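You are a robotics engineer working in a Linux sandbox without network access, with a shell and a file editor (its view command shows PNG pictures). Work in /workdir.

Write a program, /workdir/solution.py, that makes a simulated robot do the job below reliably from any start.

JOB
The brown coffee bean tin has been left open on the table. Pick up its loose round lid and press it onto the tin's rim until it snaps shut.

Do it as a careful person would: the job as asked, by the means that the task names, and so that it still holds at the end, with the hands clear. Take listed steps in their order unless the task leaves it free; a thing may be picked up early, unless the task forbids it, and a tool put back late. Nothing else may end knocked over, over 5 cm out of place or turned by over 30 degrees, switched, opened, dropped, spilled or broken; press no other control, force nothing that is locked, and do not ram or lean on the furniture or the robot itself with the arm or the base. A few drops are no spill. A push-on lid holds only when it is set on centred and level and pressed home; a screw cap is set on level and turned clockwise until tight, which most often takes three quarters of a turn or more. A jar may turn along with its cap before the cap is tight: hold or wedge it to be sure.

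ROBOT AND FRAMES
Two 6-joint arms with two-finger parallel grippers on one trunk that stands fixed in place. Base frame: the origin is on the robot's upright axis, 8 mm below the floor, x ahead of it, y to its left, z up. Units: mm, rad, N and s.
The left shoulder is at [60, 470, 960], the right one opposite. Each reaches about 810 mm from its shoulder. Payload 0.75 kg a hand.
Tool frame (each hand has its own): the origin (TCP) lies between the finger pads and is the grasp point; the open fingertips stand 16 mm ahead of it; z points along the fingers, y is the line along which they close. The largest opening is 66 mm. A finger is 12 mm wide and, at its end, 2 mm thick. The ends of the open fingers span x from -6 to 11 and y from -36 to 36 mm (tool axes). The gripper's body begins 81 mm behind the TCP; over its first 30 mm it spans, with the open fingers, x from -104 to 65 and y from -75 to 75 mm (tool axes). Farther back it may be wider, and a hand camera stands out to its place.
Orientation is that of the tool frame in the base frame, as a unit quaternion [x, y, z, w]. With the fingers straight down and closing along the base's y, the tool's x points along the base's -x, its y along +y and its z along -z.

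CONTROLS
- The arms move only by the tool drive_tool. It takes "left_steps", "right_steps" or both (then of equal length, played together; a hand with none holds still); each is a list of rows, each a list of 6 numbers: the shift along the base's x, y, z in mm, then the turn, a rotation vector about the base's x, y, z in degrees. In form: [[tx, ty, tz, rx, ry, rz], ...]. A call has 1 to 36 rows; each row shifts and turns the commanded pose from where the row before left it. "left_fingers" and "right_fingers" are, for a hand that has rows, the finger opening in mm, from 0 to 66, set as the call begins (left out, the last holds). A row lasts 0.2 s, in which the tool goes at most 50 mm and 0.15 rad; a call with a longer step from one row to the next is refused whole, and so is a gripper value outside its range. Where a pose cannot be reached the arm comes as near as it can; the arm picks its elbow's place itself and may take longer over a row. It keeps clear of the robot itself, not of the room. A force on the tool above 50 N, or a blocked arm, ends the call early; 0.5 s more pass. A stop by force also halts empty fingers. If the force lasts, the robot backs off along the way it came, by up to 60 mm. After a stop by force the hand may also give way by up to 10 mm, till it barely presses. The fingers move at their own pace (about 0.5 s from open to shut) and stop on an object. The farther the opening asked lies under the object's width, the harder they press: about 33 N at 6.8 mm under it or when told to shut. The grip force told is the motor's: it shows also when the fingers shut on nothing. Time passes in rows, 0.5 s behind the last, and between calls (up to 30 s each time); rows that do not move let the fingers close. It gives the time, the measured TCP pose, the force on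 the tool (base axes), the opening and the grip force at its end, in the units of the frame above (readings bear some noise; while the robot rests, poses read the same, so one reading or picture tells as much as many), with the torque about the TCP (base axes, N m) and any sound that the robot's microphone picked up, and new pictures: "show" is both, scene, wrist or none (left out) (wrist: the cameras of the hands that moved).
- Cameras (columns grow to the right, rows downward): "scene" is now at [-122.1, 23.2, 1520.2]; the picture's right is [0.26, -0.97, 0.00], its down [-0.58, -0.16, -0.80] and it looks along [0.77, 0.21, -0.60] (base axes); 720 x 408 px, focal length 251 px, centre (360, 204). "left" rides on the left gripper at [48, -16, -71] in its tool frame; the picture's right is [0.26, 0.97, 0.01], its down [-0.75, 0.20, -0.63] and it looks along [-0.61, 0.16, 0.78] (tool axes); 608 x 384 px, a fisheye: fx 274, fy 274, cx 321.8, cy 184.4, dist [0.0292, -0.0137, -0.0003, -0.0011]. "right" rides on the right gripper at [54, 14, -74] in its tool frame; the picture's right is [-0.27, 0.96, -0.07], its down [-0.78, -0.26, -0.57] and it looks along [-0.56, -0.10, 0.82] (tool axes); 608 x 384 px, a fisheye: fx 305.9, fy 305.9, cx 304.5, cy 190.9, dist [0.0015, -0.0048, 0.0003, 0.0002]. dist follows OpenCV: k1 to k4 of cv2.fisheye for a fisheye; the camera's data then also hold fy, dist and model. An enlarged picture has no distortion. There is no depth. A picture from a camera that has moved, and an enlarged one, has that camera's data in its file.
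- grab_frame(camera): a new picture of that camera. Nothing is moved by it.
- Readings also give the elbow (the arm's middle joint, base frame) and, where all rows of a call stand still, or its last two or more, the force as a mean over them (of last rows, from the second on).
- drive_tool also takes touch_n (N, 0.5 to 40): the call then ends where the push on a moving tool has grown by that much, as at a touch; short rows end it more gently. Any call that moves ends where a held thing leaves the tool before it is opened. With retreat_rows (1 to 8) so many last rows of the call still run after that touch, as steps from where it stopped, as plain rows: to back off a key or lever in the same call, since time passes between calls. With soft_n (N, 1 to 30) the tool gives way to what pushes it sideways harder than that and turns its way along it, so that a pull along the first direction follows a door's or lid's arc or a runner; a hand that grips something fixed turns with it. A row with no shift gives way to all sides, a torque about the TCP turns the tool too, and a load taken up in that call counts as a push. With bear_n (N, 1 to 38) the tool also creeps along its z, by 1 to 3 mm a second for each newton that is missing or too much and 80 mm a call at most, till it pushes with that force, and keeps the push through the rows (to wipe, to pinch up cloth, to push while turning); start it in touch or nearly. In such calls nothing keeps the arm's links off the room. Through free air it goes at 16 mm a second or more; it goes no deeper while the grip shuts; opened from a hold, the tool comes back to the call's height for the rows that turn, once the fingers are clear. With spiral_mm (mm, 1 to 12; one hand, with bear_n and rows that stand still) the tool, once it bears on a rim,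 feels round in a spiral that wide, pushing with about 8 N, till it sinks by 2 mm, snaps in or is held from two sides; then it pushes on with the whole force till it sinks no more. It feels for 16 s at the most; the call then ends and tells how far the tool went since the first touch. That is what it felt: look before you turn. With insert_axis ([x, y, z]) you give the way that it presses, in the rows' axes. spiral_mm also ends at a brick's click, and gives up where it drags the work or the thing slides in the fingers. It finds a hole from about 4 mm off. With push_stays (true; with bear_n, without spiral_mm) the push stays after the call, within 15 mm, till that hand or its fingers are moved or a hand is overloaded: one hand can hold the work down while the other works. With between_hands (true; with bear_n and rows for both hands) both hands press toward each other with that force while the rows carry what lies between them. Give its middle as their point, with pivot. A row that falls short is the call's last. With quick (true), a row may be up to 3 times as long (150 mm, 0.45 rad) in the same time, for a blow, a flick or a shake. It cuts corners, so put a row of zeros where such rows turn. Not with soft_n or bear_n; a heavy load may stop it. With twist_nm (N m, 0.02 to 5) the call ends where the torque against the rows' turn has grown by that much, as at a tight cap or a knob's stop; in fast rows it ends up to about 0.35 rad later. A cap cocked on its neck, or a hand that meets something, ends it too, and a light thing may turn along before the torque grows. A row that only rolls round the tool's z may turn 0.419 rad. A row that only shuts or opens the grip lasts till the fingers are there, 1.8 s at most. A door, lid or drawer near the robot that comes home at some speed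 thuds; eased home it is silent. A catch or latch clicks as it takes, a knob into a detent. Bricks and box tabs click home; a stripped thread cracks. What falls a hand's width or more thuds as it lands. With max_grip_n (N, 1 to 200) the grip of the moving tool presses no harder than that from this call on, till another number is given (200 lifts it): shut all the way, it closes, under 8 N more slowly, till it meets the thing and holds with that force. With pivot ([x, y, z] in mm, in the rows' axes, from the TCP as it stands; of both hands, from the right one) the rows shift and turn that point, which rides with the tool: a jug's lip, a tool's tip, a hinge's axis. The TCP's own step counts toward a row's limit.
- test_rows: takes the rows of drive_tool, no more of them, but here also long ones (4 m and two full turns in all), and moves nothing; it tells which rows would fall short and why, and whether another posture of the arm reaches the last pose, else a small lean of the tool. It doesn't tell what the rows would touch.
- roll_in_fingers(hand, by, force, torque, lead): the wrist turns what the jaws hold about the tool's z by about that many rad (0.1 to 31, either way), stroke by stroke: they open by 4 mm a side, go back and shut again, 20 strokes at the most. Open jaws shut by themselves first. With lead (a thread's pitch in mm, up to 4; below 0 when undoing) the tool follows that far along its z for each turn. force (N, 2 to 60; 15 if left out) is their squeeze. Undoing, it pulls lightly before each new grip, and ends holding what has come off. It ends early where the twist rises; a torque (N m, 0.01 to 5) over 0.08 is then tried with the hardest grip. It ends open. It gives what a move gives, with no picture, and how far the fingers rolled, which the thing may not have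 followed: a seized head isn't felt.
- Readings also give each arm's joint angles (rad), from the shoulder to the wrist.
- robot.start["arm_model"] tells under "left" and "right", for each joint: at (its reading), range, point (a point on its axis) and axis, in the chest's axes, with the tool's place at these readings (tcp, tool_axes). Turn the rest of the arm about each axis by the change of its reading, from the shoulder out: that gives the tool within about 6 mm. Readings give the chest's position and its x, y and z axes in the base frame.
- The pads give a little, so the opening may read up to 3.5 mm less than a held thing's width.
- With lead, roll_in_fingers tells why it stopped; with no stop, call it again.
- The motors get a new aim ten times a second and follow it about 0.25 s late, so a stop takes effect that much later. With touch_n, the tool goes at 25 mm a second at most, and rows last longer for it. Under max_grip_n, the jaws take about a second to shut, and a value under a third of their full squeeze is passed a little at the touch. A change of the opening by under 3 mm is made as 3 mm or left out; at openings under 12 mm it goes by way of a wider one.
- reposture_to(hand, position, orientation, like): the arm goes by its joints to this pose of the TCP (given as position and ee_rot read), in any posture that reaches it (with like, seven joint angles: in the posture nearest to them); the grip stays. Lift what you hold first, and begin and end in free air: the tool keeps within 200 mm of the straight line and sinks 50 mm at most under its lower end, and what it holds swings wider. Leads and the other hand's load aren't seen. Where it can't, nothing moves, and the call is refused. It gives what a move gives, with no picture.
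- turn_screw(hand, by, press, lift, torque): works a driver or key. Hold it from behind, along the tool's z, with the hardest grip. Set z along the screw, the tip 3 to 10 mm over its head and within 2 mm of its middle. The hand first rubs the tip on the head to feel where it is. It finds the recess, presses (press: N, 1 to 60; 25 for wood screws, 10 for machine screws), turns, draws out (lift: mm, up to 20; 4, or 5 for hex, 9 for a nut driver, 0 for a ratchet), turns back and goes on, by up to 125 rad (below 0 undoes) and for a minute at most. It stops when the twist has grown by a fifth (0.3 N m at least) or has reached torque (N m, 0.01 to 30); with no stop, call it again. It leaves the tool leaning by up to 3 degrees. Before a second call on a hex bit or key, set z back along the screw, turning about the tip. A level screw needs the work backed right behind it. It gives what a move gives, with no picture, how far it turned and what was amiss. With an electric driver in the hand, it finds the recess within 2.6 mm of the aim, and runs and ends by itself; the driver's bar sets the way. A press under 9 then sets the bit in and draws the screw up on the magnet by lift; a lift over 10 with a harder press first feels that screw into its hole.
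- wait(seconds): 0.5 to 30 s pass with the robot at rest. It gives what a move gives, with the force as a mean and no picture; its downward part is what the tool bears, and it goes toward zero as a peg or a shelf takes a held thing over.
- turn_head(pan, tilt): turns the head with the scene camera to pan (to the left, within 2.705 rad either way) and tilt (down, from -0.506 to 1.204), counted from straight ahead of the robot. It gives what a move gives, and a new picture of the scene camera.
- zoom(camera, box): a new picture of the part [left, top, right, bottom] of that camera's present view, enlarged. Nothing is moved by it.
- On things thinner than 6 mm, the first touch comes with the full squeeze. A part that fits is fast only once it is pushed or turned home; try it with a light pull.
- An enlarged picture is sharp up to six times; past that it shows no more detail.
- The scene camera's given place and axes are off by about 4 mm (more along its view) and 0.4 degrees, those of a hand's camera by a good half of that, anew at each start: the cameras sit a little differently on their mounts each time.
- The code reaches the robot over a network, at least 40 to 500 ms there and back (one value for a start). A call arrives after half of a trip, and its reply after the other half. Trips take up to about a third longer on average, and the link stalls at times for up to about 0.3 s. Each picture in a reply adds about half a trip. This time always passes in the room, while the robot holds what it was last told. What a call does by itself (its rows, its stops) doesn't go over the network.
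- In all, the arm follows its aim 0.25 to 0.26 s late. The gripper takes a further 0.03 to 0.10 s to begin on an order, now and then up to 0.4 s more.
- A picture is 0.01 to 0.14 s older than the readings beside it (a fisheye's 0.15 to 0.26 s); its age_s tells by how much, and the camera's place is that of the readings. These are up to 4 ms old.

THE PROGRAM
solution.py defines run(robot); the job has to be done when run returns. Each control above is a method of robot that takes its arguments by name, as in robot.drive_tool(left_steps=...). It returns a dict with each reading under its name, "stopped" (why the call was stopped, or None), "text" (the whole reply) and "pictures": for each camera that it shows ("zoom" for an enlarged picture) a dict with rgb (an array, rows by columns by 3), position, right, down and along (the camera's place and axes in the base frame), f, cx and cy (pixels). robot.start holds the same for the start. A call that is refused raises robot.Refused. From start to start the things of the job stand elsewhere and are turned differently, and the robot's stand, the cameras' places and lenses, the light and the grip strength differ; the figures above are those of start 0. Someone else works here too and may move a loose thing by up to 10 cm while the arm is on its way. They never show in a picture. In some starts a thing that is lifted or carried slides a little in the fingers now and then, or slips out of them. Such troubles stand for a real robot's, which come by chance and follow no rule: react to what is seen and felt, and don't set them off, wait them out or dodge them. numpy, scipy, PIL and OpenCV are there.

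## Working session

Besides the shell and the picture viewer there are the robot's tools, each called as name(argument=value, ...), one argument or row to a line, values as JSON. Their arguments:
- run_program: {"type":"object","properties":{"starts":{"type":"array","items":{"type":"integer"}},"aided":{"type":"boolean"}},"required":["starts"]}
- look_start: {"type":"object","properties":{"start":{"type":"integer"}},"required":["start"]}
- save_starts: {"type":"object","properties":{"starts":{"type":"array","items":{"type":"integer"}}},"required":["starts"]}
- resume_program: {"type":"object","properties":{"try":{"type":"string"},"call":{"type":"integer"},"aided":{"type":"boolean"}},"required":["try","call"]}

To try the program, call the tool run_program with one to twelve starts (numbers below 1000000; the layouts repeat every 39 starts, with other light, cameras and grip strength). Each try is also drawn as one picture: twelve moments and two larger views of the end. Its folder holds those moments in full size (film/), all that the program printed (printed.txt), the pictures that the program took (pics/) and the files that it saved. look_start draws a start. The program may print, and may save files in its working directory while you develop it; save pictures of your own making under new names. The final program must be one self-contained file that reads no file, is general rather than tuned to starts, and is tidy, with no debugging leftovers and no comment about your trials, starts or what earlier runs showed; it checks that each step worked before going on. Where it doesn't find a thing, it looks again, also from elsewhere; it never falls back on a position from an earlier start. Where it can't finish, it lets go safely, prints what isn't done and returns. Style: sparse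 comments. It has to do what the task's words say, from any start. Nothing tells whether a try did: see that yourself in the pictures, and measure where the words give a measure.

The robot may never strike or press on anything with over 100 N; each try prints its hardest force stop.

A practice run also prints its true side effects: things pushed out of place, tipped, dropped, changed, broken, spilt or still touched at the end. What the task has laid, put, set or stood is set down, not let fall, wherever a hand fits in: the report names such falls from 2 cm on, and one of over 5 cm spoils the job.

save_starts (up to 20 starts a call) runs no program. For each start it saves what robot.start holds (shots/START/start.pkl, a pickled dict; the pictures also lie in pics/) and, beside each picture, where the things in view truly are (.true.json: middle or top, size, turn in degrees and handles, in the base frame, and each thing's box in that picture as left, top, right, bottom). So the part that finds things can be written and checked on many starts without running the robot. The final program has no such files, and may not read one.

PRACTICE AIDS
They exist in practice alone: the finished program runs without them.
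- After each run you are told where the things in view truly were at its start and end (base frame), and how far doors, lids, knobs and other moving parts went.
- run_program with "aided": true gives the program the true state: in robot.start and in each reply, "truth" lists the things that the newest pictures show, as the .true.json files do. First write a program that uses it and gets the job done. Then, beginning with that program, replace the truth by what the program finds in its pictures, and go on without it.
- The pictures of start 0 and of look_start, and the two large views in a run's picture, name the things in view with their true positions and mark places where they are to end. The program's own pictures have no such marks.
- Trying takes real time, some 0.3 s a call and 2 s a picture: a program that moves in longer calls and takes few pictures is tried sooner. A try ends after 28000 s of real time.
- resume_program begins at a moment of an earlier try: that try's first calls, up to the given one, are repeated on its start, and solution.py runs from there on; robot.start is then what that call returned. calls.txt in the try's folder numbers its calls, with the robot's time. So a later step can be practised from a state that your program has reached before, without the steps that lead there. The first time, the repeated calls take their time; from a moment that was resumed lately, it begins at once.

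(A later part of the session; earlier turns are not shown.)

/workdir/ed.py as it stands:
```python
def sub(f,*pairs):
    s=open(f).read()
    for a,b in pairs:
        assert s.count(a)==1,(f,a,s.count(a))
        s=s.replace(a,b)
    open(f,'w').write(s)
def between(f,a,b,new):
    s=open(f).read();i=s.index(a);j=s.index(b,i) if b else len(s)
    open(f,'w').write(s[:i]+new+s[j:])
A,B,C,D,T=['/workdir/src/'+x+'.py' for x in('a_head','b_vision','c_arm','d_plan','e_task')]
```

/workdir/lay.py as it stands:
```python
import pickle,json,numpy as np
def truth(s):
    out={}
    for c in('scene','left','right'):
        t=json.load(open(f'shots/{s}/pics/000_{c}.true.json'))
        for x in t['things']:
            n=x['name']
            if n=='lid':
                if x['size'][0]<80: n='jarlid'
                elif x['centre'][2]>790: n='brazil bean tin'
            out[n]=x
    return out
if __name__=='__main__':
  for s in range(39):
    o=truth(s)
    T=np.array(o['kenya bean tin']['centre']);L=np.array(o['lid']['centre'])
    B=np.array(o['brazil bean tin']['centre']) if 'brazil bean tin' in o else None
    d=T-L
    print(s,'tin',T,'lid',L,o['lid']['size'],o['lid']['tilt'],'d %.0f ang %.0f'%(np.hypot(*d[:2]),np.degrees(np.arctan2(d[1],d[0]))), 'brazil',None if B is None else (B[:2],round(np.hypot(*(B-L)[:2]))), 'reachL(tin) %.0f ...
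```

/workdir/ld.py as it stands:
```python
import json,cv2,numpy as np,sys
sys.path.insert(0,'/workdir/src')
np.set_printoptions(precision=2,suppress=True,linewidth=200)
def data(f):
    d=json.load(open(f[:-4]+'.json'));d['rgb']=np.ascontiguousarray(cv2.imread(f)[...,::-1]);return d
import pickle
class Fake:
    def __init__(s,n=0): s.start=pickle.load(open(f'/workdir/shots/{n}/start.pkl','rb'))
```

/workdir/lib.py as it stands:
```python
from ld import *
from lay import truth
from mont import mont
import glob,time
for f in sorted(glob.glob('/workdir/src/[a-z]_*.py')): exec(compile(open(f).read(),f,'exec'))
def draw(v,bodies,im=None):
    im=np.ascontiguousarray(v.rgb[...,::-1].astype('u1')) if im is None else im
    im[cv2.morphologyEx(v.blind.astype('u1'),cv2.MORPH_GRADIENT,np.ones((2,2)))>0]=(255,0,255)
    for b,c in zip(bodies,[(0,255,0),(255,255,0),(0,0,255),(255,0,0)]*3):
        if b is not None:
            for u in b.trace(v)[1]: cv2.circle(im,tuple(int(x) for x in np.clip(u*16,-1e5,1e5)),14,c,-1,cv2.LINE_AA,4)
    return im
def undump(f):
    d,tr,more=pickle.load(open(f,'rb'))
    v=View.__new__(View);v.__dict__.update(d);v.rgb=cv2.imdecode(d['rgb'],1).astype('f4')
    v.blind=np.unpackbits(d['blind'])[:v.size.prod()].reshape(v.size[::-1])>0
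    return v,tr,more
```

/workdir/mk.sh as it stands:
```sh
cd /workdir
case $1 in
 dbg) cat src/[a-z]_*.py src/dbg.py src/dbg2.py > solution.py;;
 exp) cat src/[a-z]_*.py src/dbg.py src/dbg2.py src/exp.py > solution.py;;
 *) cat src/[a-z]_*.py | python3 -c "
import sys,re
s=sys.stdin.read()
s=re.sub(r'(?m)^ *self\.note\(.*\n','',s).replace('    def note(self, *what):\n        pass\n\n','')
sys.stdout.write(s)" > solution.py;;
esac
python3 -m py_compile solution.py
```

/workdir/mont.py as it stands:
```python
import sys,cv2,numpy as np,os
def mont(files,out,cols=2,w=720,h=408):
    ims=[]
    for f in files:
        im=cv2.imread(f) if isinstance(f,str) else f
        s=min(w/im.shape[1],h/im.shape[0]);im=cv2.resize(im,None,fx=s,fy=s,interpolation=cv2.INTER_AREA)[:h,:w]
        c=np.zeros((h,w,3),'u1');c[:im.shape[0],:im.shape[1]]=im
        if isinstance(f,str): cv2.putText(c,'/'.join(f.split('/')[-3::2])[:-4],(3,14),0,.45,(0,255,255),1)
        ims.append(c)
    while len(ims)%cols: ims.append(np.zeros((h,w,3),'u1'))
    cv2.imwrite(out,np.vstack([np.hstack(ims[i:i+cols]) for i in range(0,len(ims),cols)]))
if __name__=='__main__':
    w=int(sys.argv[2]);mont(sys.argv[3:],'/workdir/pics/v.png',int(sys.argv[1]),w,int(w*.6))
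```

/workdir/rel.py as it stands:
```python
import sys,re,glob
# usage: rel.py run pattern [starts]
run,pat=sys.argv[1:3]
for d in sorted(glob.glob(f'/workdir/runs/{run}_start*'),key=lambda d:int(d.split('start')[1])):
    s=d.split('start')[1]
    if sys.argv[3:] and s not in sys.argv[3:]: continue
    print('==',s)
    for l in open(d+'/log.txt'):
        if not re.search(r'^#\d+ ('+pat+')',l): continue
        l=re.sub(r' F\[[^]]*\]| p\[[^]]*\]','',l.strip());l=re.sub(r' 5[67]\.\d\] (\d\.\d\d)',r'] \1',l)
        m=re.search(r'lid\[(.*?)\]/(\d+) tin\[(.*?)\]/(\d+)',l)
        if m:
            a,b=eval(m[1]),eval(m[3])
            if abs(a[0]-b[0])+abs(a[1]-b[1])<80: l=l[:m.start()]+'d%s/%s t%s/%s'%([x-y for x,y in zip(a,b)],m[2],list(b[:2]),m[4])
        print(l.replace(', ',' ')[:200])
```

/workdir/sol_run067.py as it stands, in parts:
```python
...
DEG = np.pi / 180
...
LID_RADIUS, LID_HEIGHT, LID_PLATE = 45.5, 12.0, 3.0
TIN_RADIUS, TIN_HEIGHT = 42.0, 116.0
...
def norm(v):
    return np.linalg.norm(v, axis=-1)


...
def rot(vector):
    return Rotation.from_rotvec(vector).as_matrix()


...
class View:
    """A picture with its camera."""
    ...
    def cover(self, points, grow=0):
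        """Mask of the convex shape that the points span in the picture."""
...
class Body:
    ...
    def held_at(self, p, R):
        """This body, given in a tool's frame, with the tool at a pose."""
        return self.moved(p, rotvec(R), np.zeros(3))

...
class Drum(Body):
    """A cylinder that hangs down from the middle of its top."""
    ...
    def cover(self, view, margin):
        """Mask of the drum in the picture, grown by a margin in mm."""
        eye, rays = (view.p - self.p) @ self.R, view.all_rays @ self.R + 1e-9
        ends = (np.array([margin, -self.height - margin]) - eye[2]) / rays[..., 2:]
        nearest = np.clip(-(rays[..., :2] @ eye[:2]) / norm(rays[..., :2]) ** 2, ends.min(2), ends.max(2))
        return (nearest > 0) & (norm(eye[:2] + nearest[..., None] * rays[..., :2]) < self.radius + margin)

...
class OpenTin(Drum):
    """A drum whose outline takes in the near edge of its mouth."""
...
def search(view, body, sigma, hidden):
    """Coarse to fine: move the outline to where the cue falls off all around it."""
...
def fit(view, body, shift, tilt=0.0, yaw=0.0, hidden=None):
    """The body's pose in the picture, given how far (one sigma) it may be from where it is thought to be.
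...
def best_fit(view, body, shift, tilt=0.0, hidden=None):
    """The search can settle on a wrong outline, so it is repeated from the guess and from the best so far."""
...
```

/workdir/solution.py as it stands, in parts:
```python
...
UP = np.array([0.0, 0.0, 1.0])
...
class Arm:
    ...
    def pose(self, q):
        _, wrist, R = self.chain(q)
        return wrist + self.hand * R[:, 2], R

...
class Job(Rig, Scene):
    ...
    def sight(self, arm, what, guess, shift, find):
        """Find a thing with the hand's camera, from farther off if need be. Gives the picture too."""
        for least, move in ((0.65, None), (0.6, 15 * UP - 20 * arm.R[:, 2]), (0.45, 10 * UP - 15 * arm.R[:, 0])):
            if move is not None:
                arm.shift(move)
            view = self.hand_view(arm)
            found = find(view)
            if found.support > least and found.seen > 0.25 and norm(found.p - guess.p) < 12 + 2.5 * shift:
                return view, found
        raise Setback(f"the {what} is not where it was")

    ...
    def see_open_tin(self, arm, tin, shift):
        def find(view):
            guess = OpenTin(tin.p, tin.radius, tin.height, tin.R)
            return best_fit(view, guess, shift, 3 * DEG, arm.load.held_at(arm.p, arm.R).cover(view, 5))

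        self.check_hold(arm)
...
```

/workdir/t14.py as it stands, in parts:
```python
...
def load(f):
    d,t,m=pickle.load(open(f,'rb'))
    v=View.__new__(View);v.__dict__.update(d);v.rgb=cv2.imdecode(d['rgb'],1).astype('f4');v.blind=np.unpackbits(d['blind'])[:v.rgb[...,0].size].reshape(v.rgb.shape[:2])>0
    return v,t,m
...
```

View /workdir/pics/v.png

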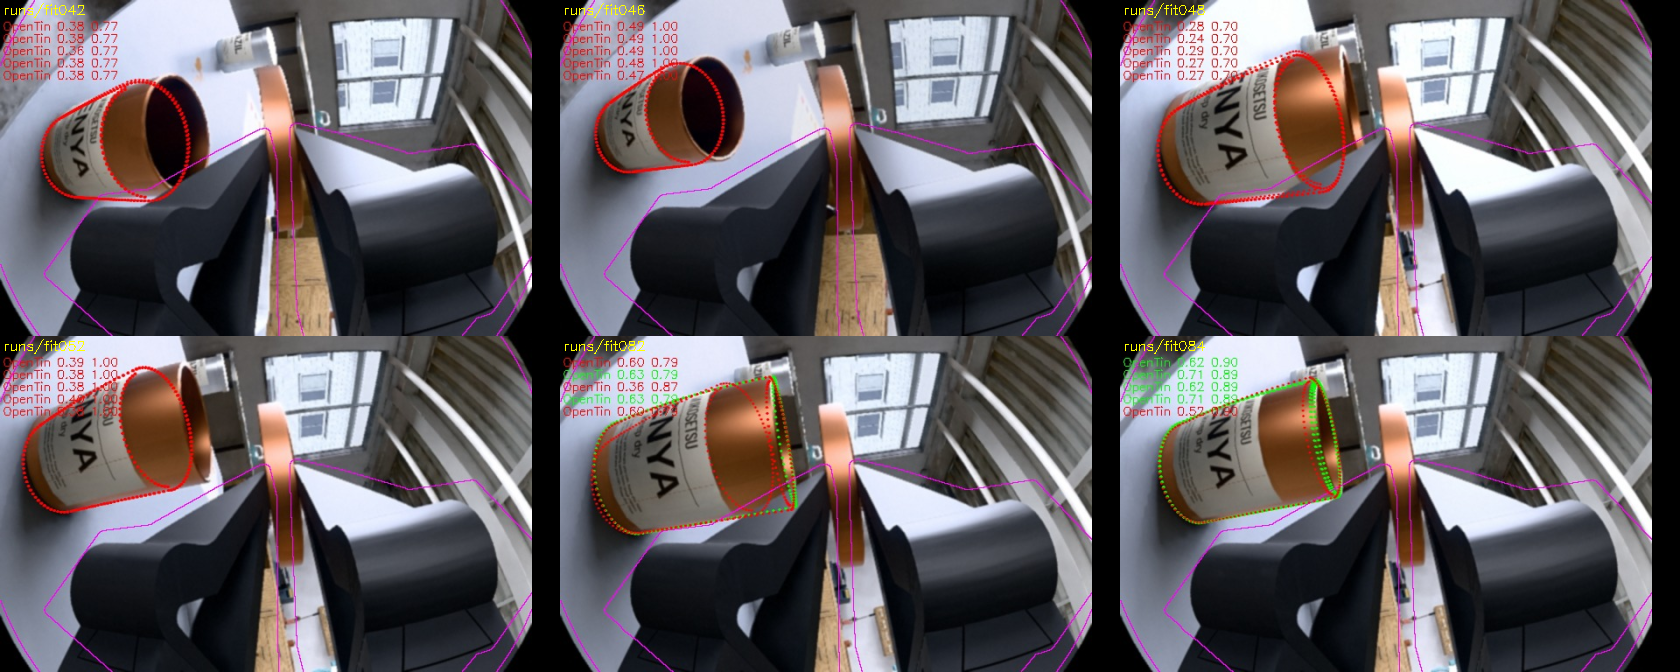

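```bash
cd /workdir && nproc; cat > t16.py <<'E'
from lib import *
import re
from multiprocessing import Pool
def one(f):
    v,t,m=undump(f);n=int(f[-7:-4]);d=f[:-10]
    l=[l for l in open(d+'log.txt') if l.startswith('#%d sight'%n)]
    if not l: return None
    name='left' if l[0].split()[2]=='l' else 'right';shift=int(re.search(r'\| tin (\d+)',l[0])[1])
    p=np.array(re.search(r' p\[(.*?)\]',l[0])[1].split(),float)
    R=v.R@(np.diag([-1,1,-1])@View(data(d+'pics/000_%s.png'%name)).R).T
    s=np.sign(R[2,1]);load=Drum([0,6*s,54],LID_RADIUS,LID_HEIGHT,rot([-s*np.pi/2,0,0]))
    hid=load.held_at(p,R).cover(v,5)
    g=OpenTin(m[0][0],TIN_RADIUS,TIN_HEIGHT,m[0][1])
    a=best_fit(v,g,shift,3*DEG,hid)
    b=best_fit(v,Drum(g.p,g.radius,g.height,g.R),shift,3*DEG,hid)
    c=fit(v,OpenTin(b.p,b.radius,b.height,b.R),2,DEG,hidden=hid)
    return f[5:-4],shift,a.support,b.support,c.support,a.p-m[1][0],(b.p-a.p),(c.p-a.p),(b.axis-a.axis)/DEG,(c.axis-a.axis)/DEG
with Pool(4) as P: rows=[r for r in P.map(one,sorted(glob.glob('runs/*/tin*.pkl'))) if r]
pickle.dump(rows,open('pics/t16.pkl','wb'))
np.set_printoptions(precision=1)
for sh in(14,4):
    r=[x for x in rows if x[1]==sh and '7023' not in x[0]]
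    print(sh,len(r),[np.percentile([x[i] for x in r],[0,10,50]).round(2).tolist() for i in(2,3,4)])
    for i in(6,7,8,9): print('  ',np.median([x[i] for x in r],axis=0),np.percentile([norm(x[i]) for x in r],[50,90,100]))
for x in rows:
    if max(norm(x[6]),norm(x[7]),norm(x[5]))>3: print(x[0],x[1],'%.2f %.2f %.2f'%x[2:5],*x[5:8])
E
time python3 t16.py
```

```text
2multiprocessing.pool.RemoteTraceback: 
"""
Traceback (most recent call last):
  File "/workdir/t16.py", line 10, in one
    R=v.R@(np.diag([-1,1,-1])@View(data(d+'pics/000_%s.png'%name)).R).T
                                   ~~~~^^^^^^^^^^^^^^^^^^^^^^^^^^
  File "/workdir/ld.py", line 5, in data
    d=json.load(open(f[:-4]+'.json'));d['rgb']=np.ascontiguousarray(cv2.imread(f)[...,::-1]);return d
                ~~~~^^^^^^^^^^^^^^^^
FileNotFoundError: [Errno 2] No such file or directory: 'runs/037_start4/pics/000_right.json'
"""

The above exception was the direct cause of the following exception:

Traceback (most recent call last):
  File "/workdir/t16.py", line 18, in <module>
    with Pool(4) as P: rows=[r for r in P.map(one,sorted(glob.glob('runs/*/tin*.pkl'))) if r]
                                        ~~~~~^^^^^^^^^^^^^^^^^^^^^^^^^^^^^^^^^^^^^^^^^^
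FileNotFoundError: [Errno 2] No such file or directory: 'runs/037_start4/pics/000_right.json'

real	4m26.839s
user	8m31.266s
sys	0m8.761s
```

```bash
cd /workdir && sed -i "s/    if not l: return None/    if not l or not glob.glob(d+'pics\/000_right.json'): return None/; s/Pool(4)/Pool(2)/" t16.py && time OMP_NUM_THREADS=1 OPENBLAS_NUM_THREADS=1 python3 t16.py
```

```text
14 87 [[0.0, 0.68, 0.81], [0.0, 0.66, 0.8], [0.0, 0.66, 0.79]]
   [ 0.  -0.2  0. ] [0.8 2.8 5.8]
   [-0. -0. -0.] [0.1 0.5 5.6]
   [ 0.  -0.2 -0. ] [ 0.4  1.4 10.2]
   [-0. -0.  0.] [ 0.   0.1 10.3]
4 76 [[0.44, 0.67, 0.77], [0.42, 0.71, 0.85], [0.35, 0.67, 0.76]]
   [-1.1 -0.3 -0.2] [1.5 2.3 3.4]
   [-0.1 -0.1  0. ] [0.2 0.9 2.8]
   [-0.7 -0.2 -0. ] [1.  1.5 2.1]
   [-0. -0. -0.] [0.1 0.4 1.8]
029_start4/tin038 14 0.90 0.89 0.90 [ -5.8 -10.6  13.2] [-1.3 -2.8  0.9] [-0.1 -0.2  0.1]
029_start4/tin040 14 0.89 0.88 0.89 [-1.4 -2.8  6.7] [-0.5 -1.2  0.2] [-0.  -0.1  0.1]
029_start4/tin042 14 0.93 0.67 0.57 [-3.  -5.8  7.1] [-0.7 -1.3 -5.4] [-0.7 -1.4 -5.4]
029_start4/tin044 4 0.82 0.88 0.81 [ -3.9 -12.2  10.5] [-0.6 -1.2 -0.3] [-0.  -0.2  0.1]
029_start5/tin038 14 0.81 0.82 0.79 [0.3 0.1 0.3] [ 3.8 -0.2 -0.9] [ 0.1  0.  -0.1]
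031_start20/tin038 14 0.73 0.75 0.72 [-1.5 -0.2  1.1] [-3.8 -0.9 -0.6] [-1.  -0.2  0.6]
031_start24/tin048 14 0.68 0.66 0.69 [-0. -0.  0.] [-3.4 -2.3  0.8] [-0.2 -0.2  0.2]
038_start36/tin080 4 0.62 0.56 0.56 [0.  0.3 0.1] [-1.8 -2.8  0.3] [-0.8 -1.  -0.3]
038_start8/tin098 14 0.75 0.85 0.76 [ 0.  0. -0.] [-1.8 -2.8 -1.1] [ 0.1  0.  -0. ]
049_start3029/tin037 14 0.73 0.74 0.71 [-0. -0.  0.] [-2.7 -1.1  0.7] [-2.4 -1.1  0.7]
065_start3015/tin079 4 0.65 0.82 0.68 [ 0.  0. -0.] [ 0.   3.3 -0.1] [1.6 1.8 0.2]
065_start3018/tin055 14 0.81 0.81 0.80 [0. 0. 0.] [-4.4  3.7  1. ] [-0.3  0.2  0.3]
065_start3027/tin071 14 0.00 0.00 0.00 [-0.5  4.  -0. ] [-0.2  1.4 -0. ] [-0.2  1.4 -0. ]
069_start7023/tin042 14 0.39 0.72 0.64 [ 0. -0. -0.] [ 5.3  4.9 22.5] [ 5.2  4.6 22.6]
069_start7023/tin044 14 0.47 0.75 0.67 [ 0.  0. -0.] [ 5.7  3.7 25.6] [ 5.4  3.8 25.6]
069_start7023/tin046 14 0.51 0.82 0.74 [ 0.1  0.1 -0.2] [ 5.   3.8 25.3] [ 5.4  4.4 25.2]
069_start7023/tin048 4 0.29 0.69 0.59 [ 0.1  0.2 -0.1] [ 3.9  3.5 21.4] [ 4.5  4.  24.1]
069_start7023/tin050 4 0.39 0.74 0.68 [ 0.1  0.  -0.1] [ 1.9 -0.7 25. ] [ 3.   0.5 25.7]
069_start7023/tin052 4 0.40 0.72 0.64 [ 0.3  0.3 -0.3] [ 6.8  3.9 22. ] [ 7.4  4.5 22.6]
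069_start7023/tin059 14 0.44 0.69 0.63 [ 1.6  1.1 -2.5] [ 4.3  4.7 24.4] [ 4.6  5.4 24.3]
069_start7023/tin061 14 0.46 0.76 0.73 [-0.  0.  0.] [ 5.3  3.4 25.7] [ 5.2  3.6 25.8]
069_start7023/tin063 14 0.49 0.78 0.70 [ 0.   0.  -0.1] [ 4.9  3.6 25.5] [ 5.4  4.2 25.4]
069_start7023/tin065 4 0.28 0.63 0.57 [ 0.3  1.  -0.7] [ 4.8  4.3 23.3] [ 5.   4.8 23.6]
069_start7023/tin067 4 0.37 0.75 0.70 [ 0.1  0.1 -0.1] [ 3.9  0.8 23.9] [ 4.9  1.7 24.4]
069_start7023/tin069 4 0.43 0.70 0.65 [0.5 0.5 0. ] [ 7.7  4.7 19.9] [ 8.3  5.3 20.4]
069_start7023/tin076 14 0.42 0.74 0.71 [ 0.5 -0.1 -0.3] [ 4.7  4.6 24.2] [ 5.2  5.4 24.1]
069_start7023/tin078 14 0.72 0.78 0.72 [ 4.8  3.5 26.2] [-0.1 -0.4 -0. ] [-0. -0.  0.]
069_start7023/tin080 14 0.45 0.80 0.72 [ 0.2 -0.  -1. ] [ 5.6  4.3 23.6] [ 6.1  4.9 23.5]
069_start7023/tin082 4 0.63 0.72 0.67 [ 0.   0.1 -0. ] [-1.8 -2.6 -1.7] [-0.9 -0.8 -0.6]
real	2m1.322s
user	3m47.900s
sys	0m10.077s
```

```bash
cd /workdir && python3 - <<'E'
from ed import *
sub(T,('''            guess = OpenTin(tin.p, tin.radius, tin.height, tin.R)
            return best_fit(view, guess, shift, 3 * DEG, arm.load.held_at(arm.p, arm.R).cover(view, 5))
''','''            hidden = arm.load.held_at(arm.p, arm.R).cover(view, 5)
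            # The label's edge can pass for the mouth's, so one fit starts from the bare silhouette.
            bare = best_fit(view, Drum(tin.p, tin.radius, tin.height, tin.R), shift, 3 * DEG, hidden)
            fits = [best_fit(view, OpenTin(guess.p, tin.radius, tin.height, guess.R), slack, tilt, hidden)
                    for guess, slack, tilt in ((tin, shift, 3 * DEG), (bare, 2, DEG))]
            return max(fits, key=lambda pose: pose.support)
'''),('(0.45, 10 * UP - 15','(0.5, 10 * UP - 15'))
E
sh mk.sh && awk 'length>120' solution.py && cp solution.py sol_run070.py && rm -rf src_v6 && cp -r src src_v6; sh mk.sh dbg
```

```text
(no output)
```

run_program(
  starts=[7023,7025,7026,7027,7028,7029,7030,7031,7032,7033,7034,7035],
  aided=true,
)

```text
start 7023: the program ran to its end; ended at 161 s after 79 calls; force stops 0; side effects: none; picture: runs/070_start7023/film.png
truly, at the start (base frame, mm): kenya bean tin middle [474.0, -205.0, 778.0], turned -78.0 degrees; lid middle [502.0, -32.0, 726.0], turned -129.0 degrees; lid middle [669.0, 194.0, 833.0], turned -88.0 degrees; table wiping cloth middle [540.0, -541.0, 720.0], its own corners [[425.0, -431.0, 721.0], [427.0, -648.0, 721.0], [647.0, -648.0, 721.0], [645.0, -430.0, 721.0]], 100% lying open; brazil bean tin middle [669.0, 194.0, 778.0], turned -88.0 degrees
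truly, at the end (base frame, mm): kenya bean tin middle [483.0, -200.0, 778.0], turned -74.0 degrees; lid middle [483.0, -200.0, 833.0], turned -112.0 degrees; table wiping cloth middle [540.0, -541.0, 720.0], its own corners [[425.0, -431.0, 721.0], [427.0, -648.0, 721.0], [647.0, -648.0, 721.0], [645.0, -430.0, 721.0]], 100% lying open
The lid has snapped shut on the tin.

start 7025: the program ran to its end; ended at 180 s after 84 calls; force stops 0; side effects: none; picture: runs/070_start7025/film.png
truly, at the start (base frame, mm): kenya bean tin middle [558.0, -135.0, 776.0], turned 118.0 degrees; lid middle [430.0, 80.0, 724.0], turned -128.0 degrees; table wiping cloth middle [583.0, -402.0, 719.0], its own corners [[447.0, -320.0, 719.0], [497.0, -532.0, 719.0], [711.0, -483.0, 719.0], [662.0, -271.0, 719.0]], 100% lying open; lid middle [657.0, 311.0, 831.0], turned -67.0 degrees
truly, at the end (base frame, mm): kenya bean tin middle [570.0, -75.0, 776.0], turned 117.0 degrees
The lid has snapped shut on the tin.

start 7026: the program ran to its end; ended at 200 s after 99 calls; force stops 0; side effects: none; picture: runs/070_start7026/film.png
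truly, at the start (base frame, mm): kenya bean tin middle [567.0, -196.0, 780.0], turned -19.0 degrees; lid middle [444.0, 11.0, 728.0], turned -104.0 degrees; lid middle [628.0, 220.0, 835.0], turned -124.0 degrees; brazil bean tin middle [628.0, 220.0, 780.0], turned -124.0 degrees; table wiping cloth middle [564.0, -499.0, 723.0], its own corners [[435.0, -405.0, 723.0], [467.0, -621.0, 723.0], [685.0, -590.0, 723.0], [653.0, -374.0, 723.0]], 100% lying open
truly, at the end (base frame, mm): kenya bean tin middle [570.0, -197.0, 780.0], turned -17.0 degrees; table wiping cloth middle [564.0, -499.0, 723.0], its own corners [[435.0, -405.0, 723.0], [467.0, -621.0, 723.0], [685.0, -590.0, 723.0], [653.0, -374.0, 723.0]], 100% lying open
The lid has snapped shut on the tin.

start 7027: the program ran to its end; ended at 229 s after 116 calls; force stops 0; side effects: none; picture: runs/070_start7027/film.png
truly, at the start (base frame, mm): kenya bean tin middle [475.0, -265.0, 773.0], turned 50.0 degrees; lid middle [507.0, 35.0, 721.0], turned -57.0 degrees; table wiping cloth middle [596.0, -462.0, 715.0], its own corners [[473.0, -362.0, 715.0], [493.0, -579.0, 715.0], [712.0, -560.0, 715.0], [693.0, -343.0, 715.0]], 100% lying open; lid middle [671.0, 92.0, 828.0], turned -149.0 degrees; brazil bean tin middle [671.0, 92.0, 773.0], turned -149.0 degrees
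truly, at the end (base frame, mm): kenya bean tin middle [486.0, -259.0, 773.0], turned 56.0 degrees; lid middle [486.0, -259.0, 828.0], turned -29.0 degrees
The lid has snapped shut on the tin.

start 7028: the program ran to its end; ended at 147 s after 77 calls; force stops 0; side effects: none; picture: runs/070_start7028/film.png
truly, at the start (base frame, mm): kenya bean tin middle [622.0, -239.0, 781.0], turned 82.0 degrees; lid middle [526.0, 61.0, 729.0], turned -96.0 degrees; table wiping cloth middle [666.0, -425.0, 724.0], its own corners [[531.0, -340.0, 724.0], [578.0, -553.0, 724.0], [793.0, -507.0, 724.0], [747.0, -294.0, 724.0]], 100% lying open; lid middle [648.0, 222.0, 836.0], turned -50.0 degrees; brazil bean tin middle [648.0, 222.0, 781.0], turned -50.0 degrees
truly, at the end (base frame, mm): kenya bean tin middle [629.0, -236.0, 781.0], turned 81.0 degrees
The lid has snapped shut on the tin.

start 7029: the program ran to its end; ended at 146 s after 73 calls; force stops 0; side effects: none; picture: runs/070_start7029/film.png
truly, at the start (base frame, mm): kenya bean tin middle [650.0, -208.0, 785.0], turned 0.0 degrees; lid middle [512.0, 31.0, 733.0], turned -92.0 degrees; table wiping cloth middle [597.0, -484.0, 727.0], its own corners [[476.0, -381.0, 727.0], [492.0, -599.0, 727.0], [711.0, -584.0, 727.0], [696.0, -367.0, 727.0]], 100% lying open; lid middle [690.0, 127.0, 840.0], turned -108.0 degrees; brazil bean tin middle [690.0, 127.0, 785.0], turned -108.0 degrees
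truly, at the end (base frame, mm): kenya bean tin middle [656.0, -209.0, 785.0], turned 2.0 degrees
The lid has snapped shut on the tin.

start 7030: the program ran to its end; ended at 153 s after 74 calls; force stops 0; side effects: none; picture: runs/070_start7030/film.png
truly, at the start (base frame, mm): kenya bean tin middle [556.0, -215.0, 776.0], turned -33.0 degrees; lid middle [517.0, 34.0, 724.0], turned -93.0 degrees
truly, at the end (base frame, mm): kenya bean tin middle [564.0, -212.0, 776.0], turned -33.0 degrees; lid middle [564.0, -212.0, 831.0], turned -120.0 degrees
The lid has snapped shut on the tin.

start 7031: the program ran to its end; ended at 176 s after 76 calls; force stops 0; side effects: none; picture: runs/070_start7031/film.png
truly, at the start (base frame, mm): kenya bean tin middle [542.0, -214.0, 781.0], turned -99.0 degrees; lid middle [482.0, 98.0, 729.0], turned -141.0 degrees; table wiping cloth middle [586.0, -404.0, 724.0], its own corners [[458.0, -310.0, 724.0], [489.0, -525.0, 724.0], [707.0, -496.0, 724.0], [677.0, -280.0, 724.0]], 100% lying open; lid middle [632.0, 232.0, 836.0], turned -35.0 degrees
truly, at the end (base frame, mm): kenya bean tin middle [544.0, -213.0, 781.0], turned -99.0 degrees; lid middle [544.0, -213.0, 836.0], turned 166.0 degrees
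The lid has snapped shut on the tin.

start 7032: the program ran to its end; ended at 156 s after 79 calls; force stops 0; side effects: none; picture: runs/070_start7032/film.png
truly, at the start (base frame, mm): kenya bean tin middle [474.0, 45.0, 770.0], turned -125.0 degrees; lid middle [596.0, 135.0, 718.0], turned -133.0 degrees; table wiping cloth middle [307.0, -272.0, 713.0], its own corners [[292.0, -114.0, 713.0], [152.0, -281.0, 713.0], [320.0, -423.0, 713.0], [460.0, -256.0, 713.0]], 100% lying open
truly, at the end (base frame, mm): kenya bean tin middle [475.0, 41.0, 770.0], turned -126.0 degrees; table wiping cloth middle [307.0, -272.0, 713.0], its own corners [[292.0, -114.0, 713.0], [152.0, -281.0, 713.0], [320.0, -423.0, 713.0], [460.0, -256.0, 713.0]], 100% lying open; lid middle [634.0, -464.0, 796.0], turned -121.0 degrees
The lid has snapped shut on the tin.

start 7033: the program ran to its end; ended at 191 s after 95 calls; force stops 0; side effects: none; picture: runs/070_start7033/film.png
truly, at the start (base frame, mm): kenya bean tin middle [594.0, -124.0, 778.0], turned -101.0 degrees; lid middle [419.0, 139.0, 833.0], turned -21.0 degrees; brazil bean tin middle [419.0, 139.0, 778.0], turned -21.0 degrees; lid middle [477.0, -61.0, 726.0], turned 9.0 degrees
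truly, at the end (base frame, mm): kenya bean tin middle [598.0, -204.0, 778.0], turned -101.0 degrees; lid middle [419.0, 139.0, 833.0], turned -21.0 degrees
The lid has snapped shut on the tin.

start 7034: the program ran to its end; ended at 279 s after 123 calls; force stops 0; side effects: none; picture: runs/070_start7034/film.png
truly, at the start (base frame, mm): kenya bean tin middle [606.0, -144.0, 774.0], turned 116.0 degrees; lid middle [536.0, 44.0, 722.0], turned -99.0 degrees; lid middle [616.0, 256.0, 830.0], turned -29.0 degrees; brazil bean tin middle [616.0, 256.0, 774.0], turned -29.0 degrees
truly, at the end (base frame, mm): kenya bean tin middle [683.0, -189.0, 774.0], turned 119.0 degrees
The lid has snapped shut on the tin.

start 7035: the program ran to its end; ended at 144 s after 76 calls; force stops 0; side effects: none; picture: runs/070_start7035/film.png
truly, at the start (base frame, mm): kenya bean tin middle [455.0, 48.0, 780.0], turned 138.0 degrees; lid middle [557.0, 87.0, 728.0], turned -167.0 degrees; table wiping cloth middle [252.0, -316.0, 722.0], its own corners [[239.0, -157.0, 723.0], [96.0, -322.0, 723.0], [262.0, -467.0, 723.0], [405.0, -302.0, 723.0]], 100% lying open
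truly, at the end (base frame, mm): kenya bean tin middle [459.0, 42.0, 780.0], turned 138.0 degrees; lid middle [557.0, -489.0, 806.0], turned -105.0 degrees; table wiping cloth middle [252.0, -316.0, 722.0], its own corners [[239.0, -157.0, 723.0], [96.0, -322.0, 723.0], [262.0, -467.0, 723.0], [405.0, -302.0, 723.0]], 100% lying open; onion jar middle [557.0, -489.0, 766.0], turned -105.0 degrees; spray bottle trigger middle [700.0, -593.0, 947.0], turned to -0.0 degrees (shut 0.0, open 20.0)
truly, parts that move: spray bottle trigger turns from 0 (shut) to 20 (open) degrees: -0 at the start, -0 to -0 on the way, -0 at the end
The lid has snapped shut on the tin.
```

```bash
cd /workdir && cp sol_run070.py solution.py; python3 rel.py 070 'SETBACK|pressed|straighten|droop|shove|ease' | cut -c1-200
```

```text
== 7023
#73 pressed r err[0.2 -0.4 -0.1] w0.0 | 15 [0.2 -0.4 3.1] || d[0 0 55]/0 t[483 -200]/0
== 7025
#37 SETBACK things have been moved || lid[555 -156 914]/1 tin[561 -81 776]/0
#78 pressed r err[-2.9 3.1 -0.6] w0.0 | 26 [-2.9 3.1 1.7] || d[0 0 55]/0 t[567 -76]/0
== 7026
#29 SETBACK the lid is not where it was || lid[439 12 728]/0 tin[567 -196 780]/0
#38 shove l err[1.4 -2.8 3.3] w0.0 |  || lid[439 12 728]/0 tin[567 -196 780]/0
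#93 pressed r err[0.5 -1.1 -0.1] w0.0 | 26 [0.5 -1.1 2.8] || d[0 0 55]/0 t[570 -197]/0
== 7027
#31 SETBACK the lid is not where it was || lid[502 36 721]/0 tin[475 -265 773]/0
#40 shove l err[0.6 -2.2 2.0] w0.0 |  || lid[502 36 721]/0 tin[475 -265 773]/0
#54 shove r err[2.4 2.0 2.2] w0.0 |  || lid[470 -12 721]/0 tin[475 -265 773]/0
#110 pressed r err[0.1 -0.1 -0.2] w0.0 | 26 [0.1 -0.1 1.6] || d[0 0 55]/0 t[486 -259]/0
== 7028
#71 pressed r err[-0.2 0.3 -1.6] w0.0 | 26 [-0.2 0.3 0.7] || d[0 0 55]/0 t[627 -236]/0
== 7029
#67 pressed r err[0.3 0.7 -0.2] w0.0 | 12 [0.3 0.7 4.3] || d[0 0 55]/0 t[656 -209]/0
== 7030
#68 pressed r err[0.9 0.5 -0.0] w0.0 | 15 [0.9 0.5 3.0] || d[0 0 55]/0 t[564 -213]/0
== 7031
#69 pressed r err[0.6 0.1 -0.2] w0.0 | 26 [0.6 0.1 2.2] || d[0 0 55]/0 t[544 -213]/0
== 7032
#73 pressed l err[-1.6 -2.1 -0.1] w0.0 | 22 [-1.6 -2.1 1.6] || d[0 0 55]/0 t[476 41]/0
== 7033
#58 ease r err[-0.2 1.5 2.9] w10.8 |  || d[-4 -3 66]/5 t[587 -211]/0
#88 pressed r err[-0.9 -0.8 -0.9] w0.0 | 26 [-0.9 -0.8 1.7] || d[0 0 55]/0 t[596 -204]/0
== 7034
#24 SETBACK the lid is not where it was || lid[528 44 722]/0 tin[606 -144 774]/0
#33 shove l err[-0.4 0.1 0.2] w0.0 |  || lid[528 44 722]/0 tin[606 -144 774]/0
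#47 shove l err[-2.5 -0.1 -1.8] w0.0 |  || lid[492 12 722]/0 tin[606 -144 774]/0
#73 SETBACK the tin is not where it was || lid[574 -165 931]/6 tin[679 -189 774]/0
#117 pressed r err[0.8 -0.7 -0.6] w0.0 | 26 [0.8 -0.7 5.1] || d[-1 0 55]/0 t[683 -189]/0
== 7035
#70 pressed l err[-0.6 0.8 0.1] w0.0 | 22 [-0.6 0.8 3.8] || d[-1 0 55]/0 t[459 42]/0
```

```bash
cd /workdir && sh mk.sh && cmp solution.py sol_run070.py && grep -c 'note\|pickle\|truth' solution.py; md5sum solution.py
```

```text
0
41f155f4b264915e00c9dff4c15bd64a  solution.py
```

run_program(
  starts=[81001,81002,81003,81004,81005,81006,81007,81008,81009,81010,81011,81012],
)

```text
start 81001: the program ran to its end; ended at 160 s after 80 calls; force stops 0; side effects: none; picture: runs/071_start81001/film.png
truly, at the start (base frame, mm): kenya bean tin middle [508.0, -73.0, 775.0], turned 29.0 degrees; lid middle [416.0, 222.0, 831.0], turned 11.0 degrees; brazil bean tin middle [416.0, 222.0, 775.0], turned 11.0 degrees; lid middle [425.0, 14.0, 723.0], turned 18.0 degrees
truly, at the end (base frame, mm): kenya bean tin middle [515.0, -66.0, 775.0], turned 28.0 degrees; lid middle [416.0, 222.0, 831.0], turned 11.0 degrees; brazil bean tin middle [416.0, 222.0, 775.0], turned 11.0 degrees; menu sheet middle [549.0, 541.0, 718.0], its own corners [[382.0, 471.0, 718.0], [560.0, 360.0, 718.0], [717.0, 612.0, 718.0], [539.0, 723.0, 718.0]], 100% lying open
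The lid has snapped shut on the tin.

start 81002: the program ran to its end; ended at 179 s after 79 calls; force stops 0; side effects: none; picture: runs/071_start81002/film.png
truly, at the start (base frame, mm): kenya bean tin middle [570.0, -149.0, 777.0], turned 28.0 degrees; lid middle [489.0, 36.0, 725.0], turned -128.0 degrees; lid middle [710.0, 264.0, 832.0], turned -82.0 degrees
truly, at the end (base frame, mm): kenya bean tin middle [578.0, -148.0, 777.0], turned 28.0 degrees
The lid has snapped shut on the tin.

start 81003: the program ran to its end; ended at 151 s after 77 calls; force stops 0; side effects: none; picture: runs/071_start81003/film.png
truly, at the start (base frame, mm): kenya bean tin middle [528.0, -124.0, 786.0], turned -10.0 degrees; lid middle [517.0, 74.0, 734.0], turned -26.0 degrees; lid middle [656.0, 231.0, 841.0], turned -133.0 degrees; brazil bean tin middle [656.0, 231.0, 786.0], turned -133.0 degrees
truly, at the end (base frame, mm): kenya bean tin middle [535.0, -120.0, 786.0], turned -10.0 degrees
The lid has snapped shut on the tin.

start 81004: the program ran to its end; ended at 160 s after 78 calls; force stops 0; side effects: none; picture: runs/071_start81004/film.png
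truly, at the start (base frame, mm): kenya bean tin middle [552.0, -267.0, 773.0], turned -158.0 degrees; lid middle [438.0, -21.0, 721.0], turned -136.0 degrees; table wiping cloth middle [556.0, -513.0, 716.0], its own corners [[428.0, -419.0, 716.0], [459.0, -634.0, 716.0], [677.0, -604.0, 716.0], [646.0, -388.0, 716.0]], 100% lying open; lid middle [659.0, 193.0, 828.0], turned -72.0 degrees; brazil bean tin middle [659.0, 193.0, 773.0], turned -72.0 degrees
truly, at the end (base frame, mm): kenya bean tin middle [555.0, -268.0, 773.0], turned -158.0 degrees; lid middle [555.0, -268.0, 828.0], turned 170.0 degrees
The lid has snapped shut on the tin.

start 81005: the program ran to its end; ended at 183 s after 84 calls; force stops 0; side effects: none; picture: runs/071_start81005/film.png
truly, at the start (base frame, mm): kenya bean tin middle [504.0, -212.0, 787.0], turned -99.0 degrees; lid middle [491.0, -17.0, 735.0], turned -79.0 degrees; table wiping cloth middle [531.0, -522.0, 730.0], its own corners [[418.0, -411.0, 730.0], [418.0, -629.0, 730.0], [638.0, -629.0, 730.0], [638.0, -411.0, 730.0]], 100% lying open; lid middle [729.0, 161.0, 842.0], turned -108.0 degrees
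truly, at the end (base frame, mm): kenya bean tin middle [523.0, -213.0, 787.0], turned -90.0 degrees; lid middle [523.0, -213.0, 842.0], turned -61.0 degrees; table wiping cloth middle [531.0, -522.0, 730.0], its own corners [[418.0, -411.0, 730.0], [418.0, -629.0, 730.0], [638.0, -629.0, 730.0], [638.0, -411.0, 730.0]], 100% lying open
The lid has snapped shut on the tin.

start 81006: the program ran to its end; ended at 203 s after 91 calls; force stops 0; side effects: none; picture: runs/071_start81006/film.png
truly, at the start (base frame, mm): kenya bean tin middle [474.0, -204.0, 778.0], turned -78.0 degrees; lid middle [502.0, -32.0, 726.0], turned -129.0 degrees
truly, at the end (base frame, mm): kenya bean tin middle [478.0, -206.0, 778.0], turned -78.0 degrees; lid middle [478.0, -206.0, 833.0], turned -108.0 degrees; table wiping cloth middle [540.0, -541.0, 720.0], its own corners [[425.0, -430.0, 721.0], [428.0, -648.0, 721.0], [647.0, -647.0, 721.0], [646.0, -429.0, 721.0]], 100% lying open
The lid has snapped shut on the tin.

start 81007: the program ran to its end; ended at 160 s after 80 calls; force stops 0; side effects: none; picture: runs/071_start81007/film.png
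truly, at the start (base frame, mm): kenya bean tin middle [442.0, -218.0, 777.0], turned 72.0 degrees; table wiping cloth middle [554.0, -503.0, 720.0], its own corners [[425.0, -410.0, 720.0], [458.0, -626.0, 720.0], [676.0, -593.0, 720.0], [643.0, -378.0, 720.0]], 100% lying open; lid middle [433.0, -19.0, 725.0], turned -92.0 degrees
truly, at the end (base frame, mm): kenya bean tin middle [452.0, -214.0, 777.0], turned 77.0 degrees; lid middle [452.0, -214.0, 832.0], turned -76.0 degrees; table wiping cloth middle [554.0, -503.0, 720.0], its own corners [[425.0, -410.0, 720.0], [458.0, -626.0, 720.0], [676.0, -593.0, 720.0], [643.0, -378.0, 720.0]], 100% lying open
The lid has snapped shut on the tin.

start 81008: the program ran to its end; ended at 168 s after 72 calls; force stops 0; side effects: none; picture: runs/071_start81008/film.png
truly, at the start (base frame, mm): kenya bean tin middle [558.0, -135.0, 776.0], turned 118.0 degrees; lid middle [430.0, 80.0, 724.0], turned -128.0 degrees; table wiping cloth middle [583.0, -402.0, 719.0], its own corners [[447.0, -320.0, 719.0], [497.0, -532.0, 719.0], [711.0, -483.0, 719.0], [662.0, -271.0, 719.0]], 100% lying open; lid middle [657.0, 311.0, 831.0], turned -67.0 degrees
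truly, at the end (base frame, mm): kenya bean tin middle [560.0, -135.0, 776.0], turned 118.0 degrees
The lid has snapped shut on the tin.

start 81009: the program ran to its end; ended at 186 s after 83 calls; force stops 0; side effects: none; picture: runs/071_start81009/film.png
truly, at the start (base frame, mm): kenya bean tin middle [567.0, -196.0, 780.0], turned -19.0 degrees; lid middle [444.0, 11.0, 728.0], turned -104.0 degrees; table wiping cloth middle [564.0, -499.0, 723.0], its own corners [[435.0, -405.0, 723.0], [467.0, -621.0, 723.0], [685.0, -590.0, 723.0], [653.0, -374.0, 723.0]], 100% lying open; lid middle [628.0, 220.0, 835.0], turned -124.0 degrees; brazil bean tin middle [628.0, 220.0, 780.0], turned -124.0 degrees; lid middle [815.0, -388.0, 806.0], turned -66.0 degrees; onion jar middle [815.0, -388.0, 766.0], turned -66.0 degrees; cutlery tub middle [792.0, -208.0, 761.0], turned -107.0 degrees; fork middle [804.0, -212.0, 728.0], turned -107.0 degrees
truly, at the end (base frame, mm): kenya bean tin middle [577.0, -195.0, 780.0], turned -16.0 degrees; table wiping cloth middle [564.0, -499.0, 723.0], its own corners [[435.0, -405.0, 723.0], [467.0, -621.0, 723.0], [685.0, -590.0, 723.0], [653.0, -374.0, 723.0]], 100% lying open
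The lid has snapped shut on the tin.

start 81010: the program ran to its end; ended at 212 s after 95 calls; force stops 0; side effects: none; picture: runs/071_start81010/film.png
truly, at the start (base frame, mm): kenya bean tin middle [475.0, -265.0, 773.0], turned 50.0 degrees; lid middle [507.0, 35.0, 721.0], turned -57.0 degrees; lid middle [671.0, 92.0, 828.0], turned -149.0 degrees; table wiping cloth middle [596.0, -462.0, 715.0], its own corners [[473.0, -362.0, 715.0], [493.0, -579.0, 715.0], [712.0, -560.0, 715.0], [693.0, -343.0, 715.0]], 100% lying open; brazil bean tin middle [671.0, 92.0, 773.0], turned -149.0 degrees
truly, at the end (base frame, mm): kenya bean tin middle [488.0, -259.0, 773.0], turned 52.0 degrees; lid middle [488.0, -259.0, 828.0], turned -35.0 degrees
The lid has snapped shut on the tin.

start 81011: the program ran to its end; ended at 168 s after 81 calls; force stops 0; side effects: none; picture: runs/071_start81011/film.png
truly, at the start (base frame, mm): kenya bean tin middle [622.0, -239.0, 781.0], turned 82.0 degrees; lid middle [526.0, 61.0, 729.0], turned -96.0 degrees; lid middle [648.0, 222.0, 836.0], turned -50.0 degrees; table wiping cloth middle [666.0, -425.0, 724.0], its own corners [[531.0, -340.0, 724.0], [578.0, -553.0, 724.0], [793.0, -507.0, 724.0], [747.0, -294.0, 724.0]], 100% lying open; brazil bean tin middle [648.0, 222.0, 781.0], turned -50.0 degrees
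truly, at the end (base frame, mm): kenya bean tin middle [627.0, -227.0, 781.0], turned 81.0 degrees
The lid has snapped shut on the tin.

start 81012: the program ran to its end; ended at 179 s after 89 calls; force stops 0; side effects: none; picture: runs/071_start81012/film.png
truly, at the start (base frame, mm): kenya bean tin middle [650.0, -208.0, 785.0], turned 0.0 degrees; lid middle [512.0, 31.0, 733.0], turned -92.0 degrees; lid middle [690.0, 127.0, 840.0], turned -108.0 degrees; brazil bean tin middle [690.0, 127.0, 785.0], turned -108.0 degrees
truly, at the end (base frame, mm): kenya bean tin middle [658.0, -207.0, 785.0], turned 2.0 degrees
The lid has snapped shut on the tin.
```

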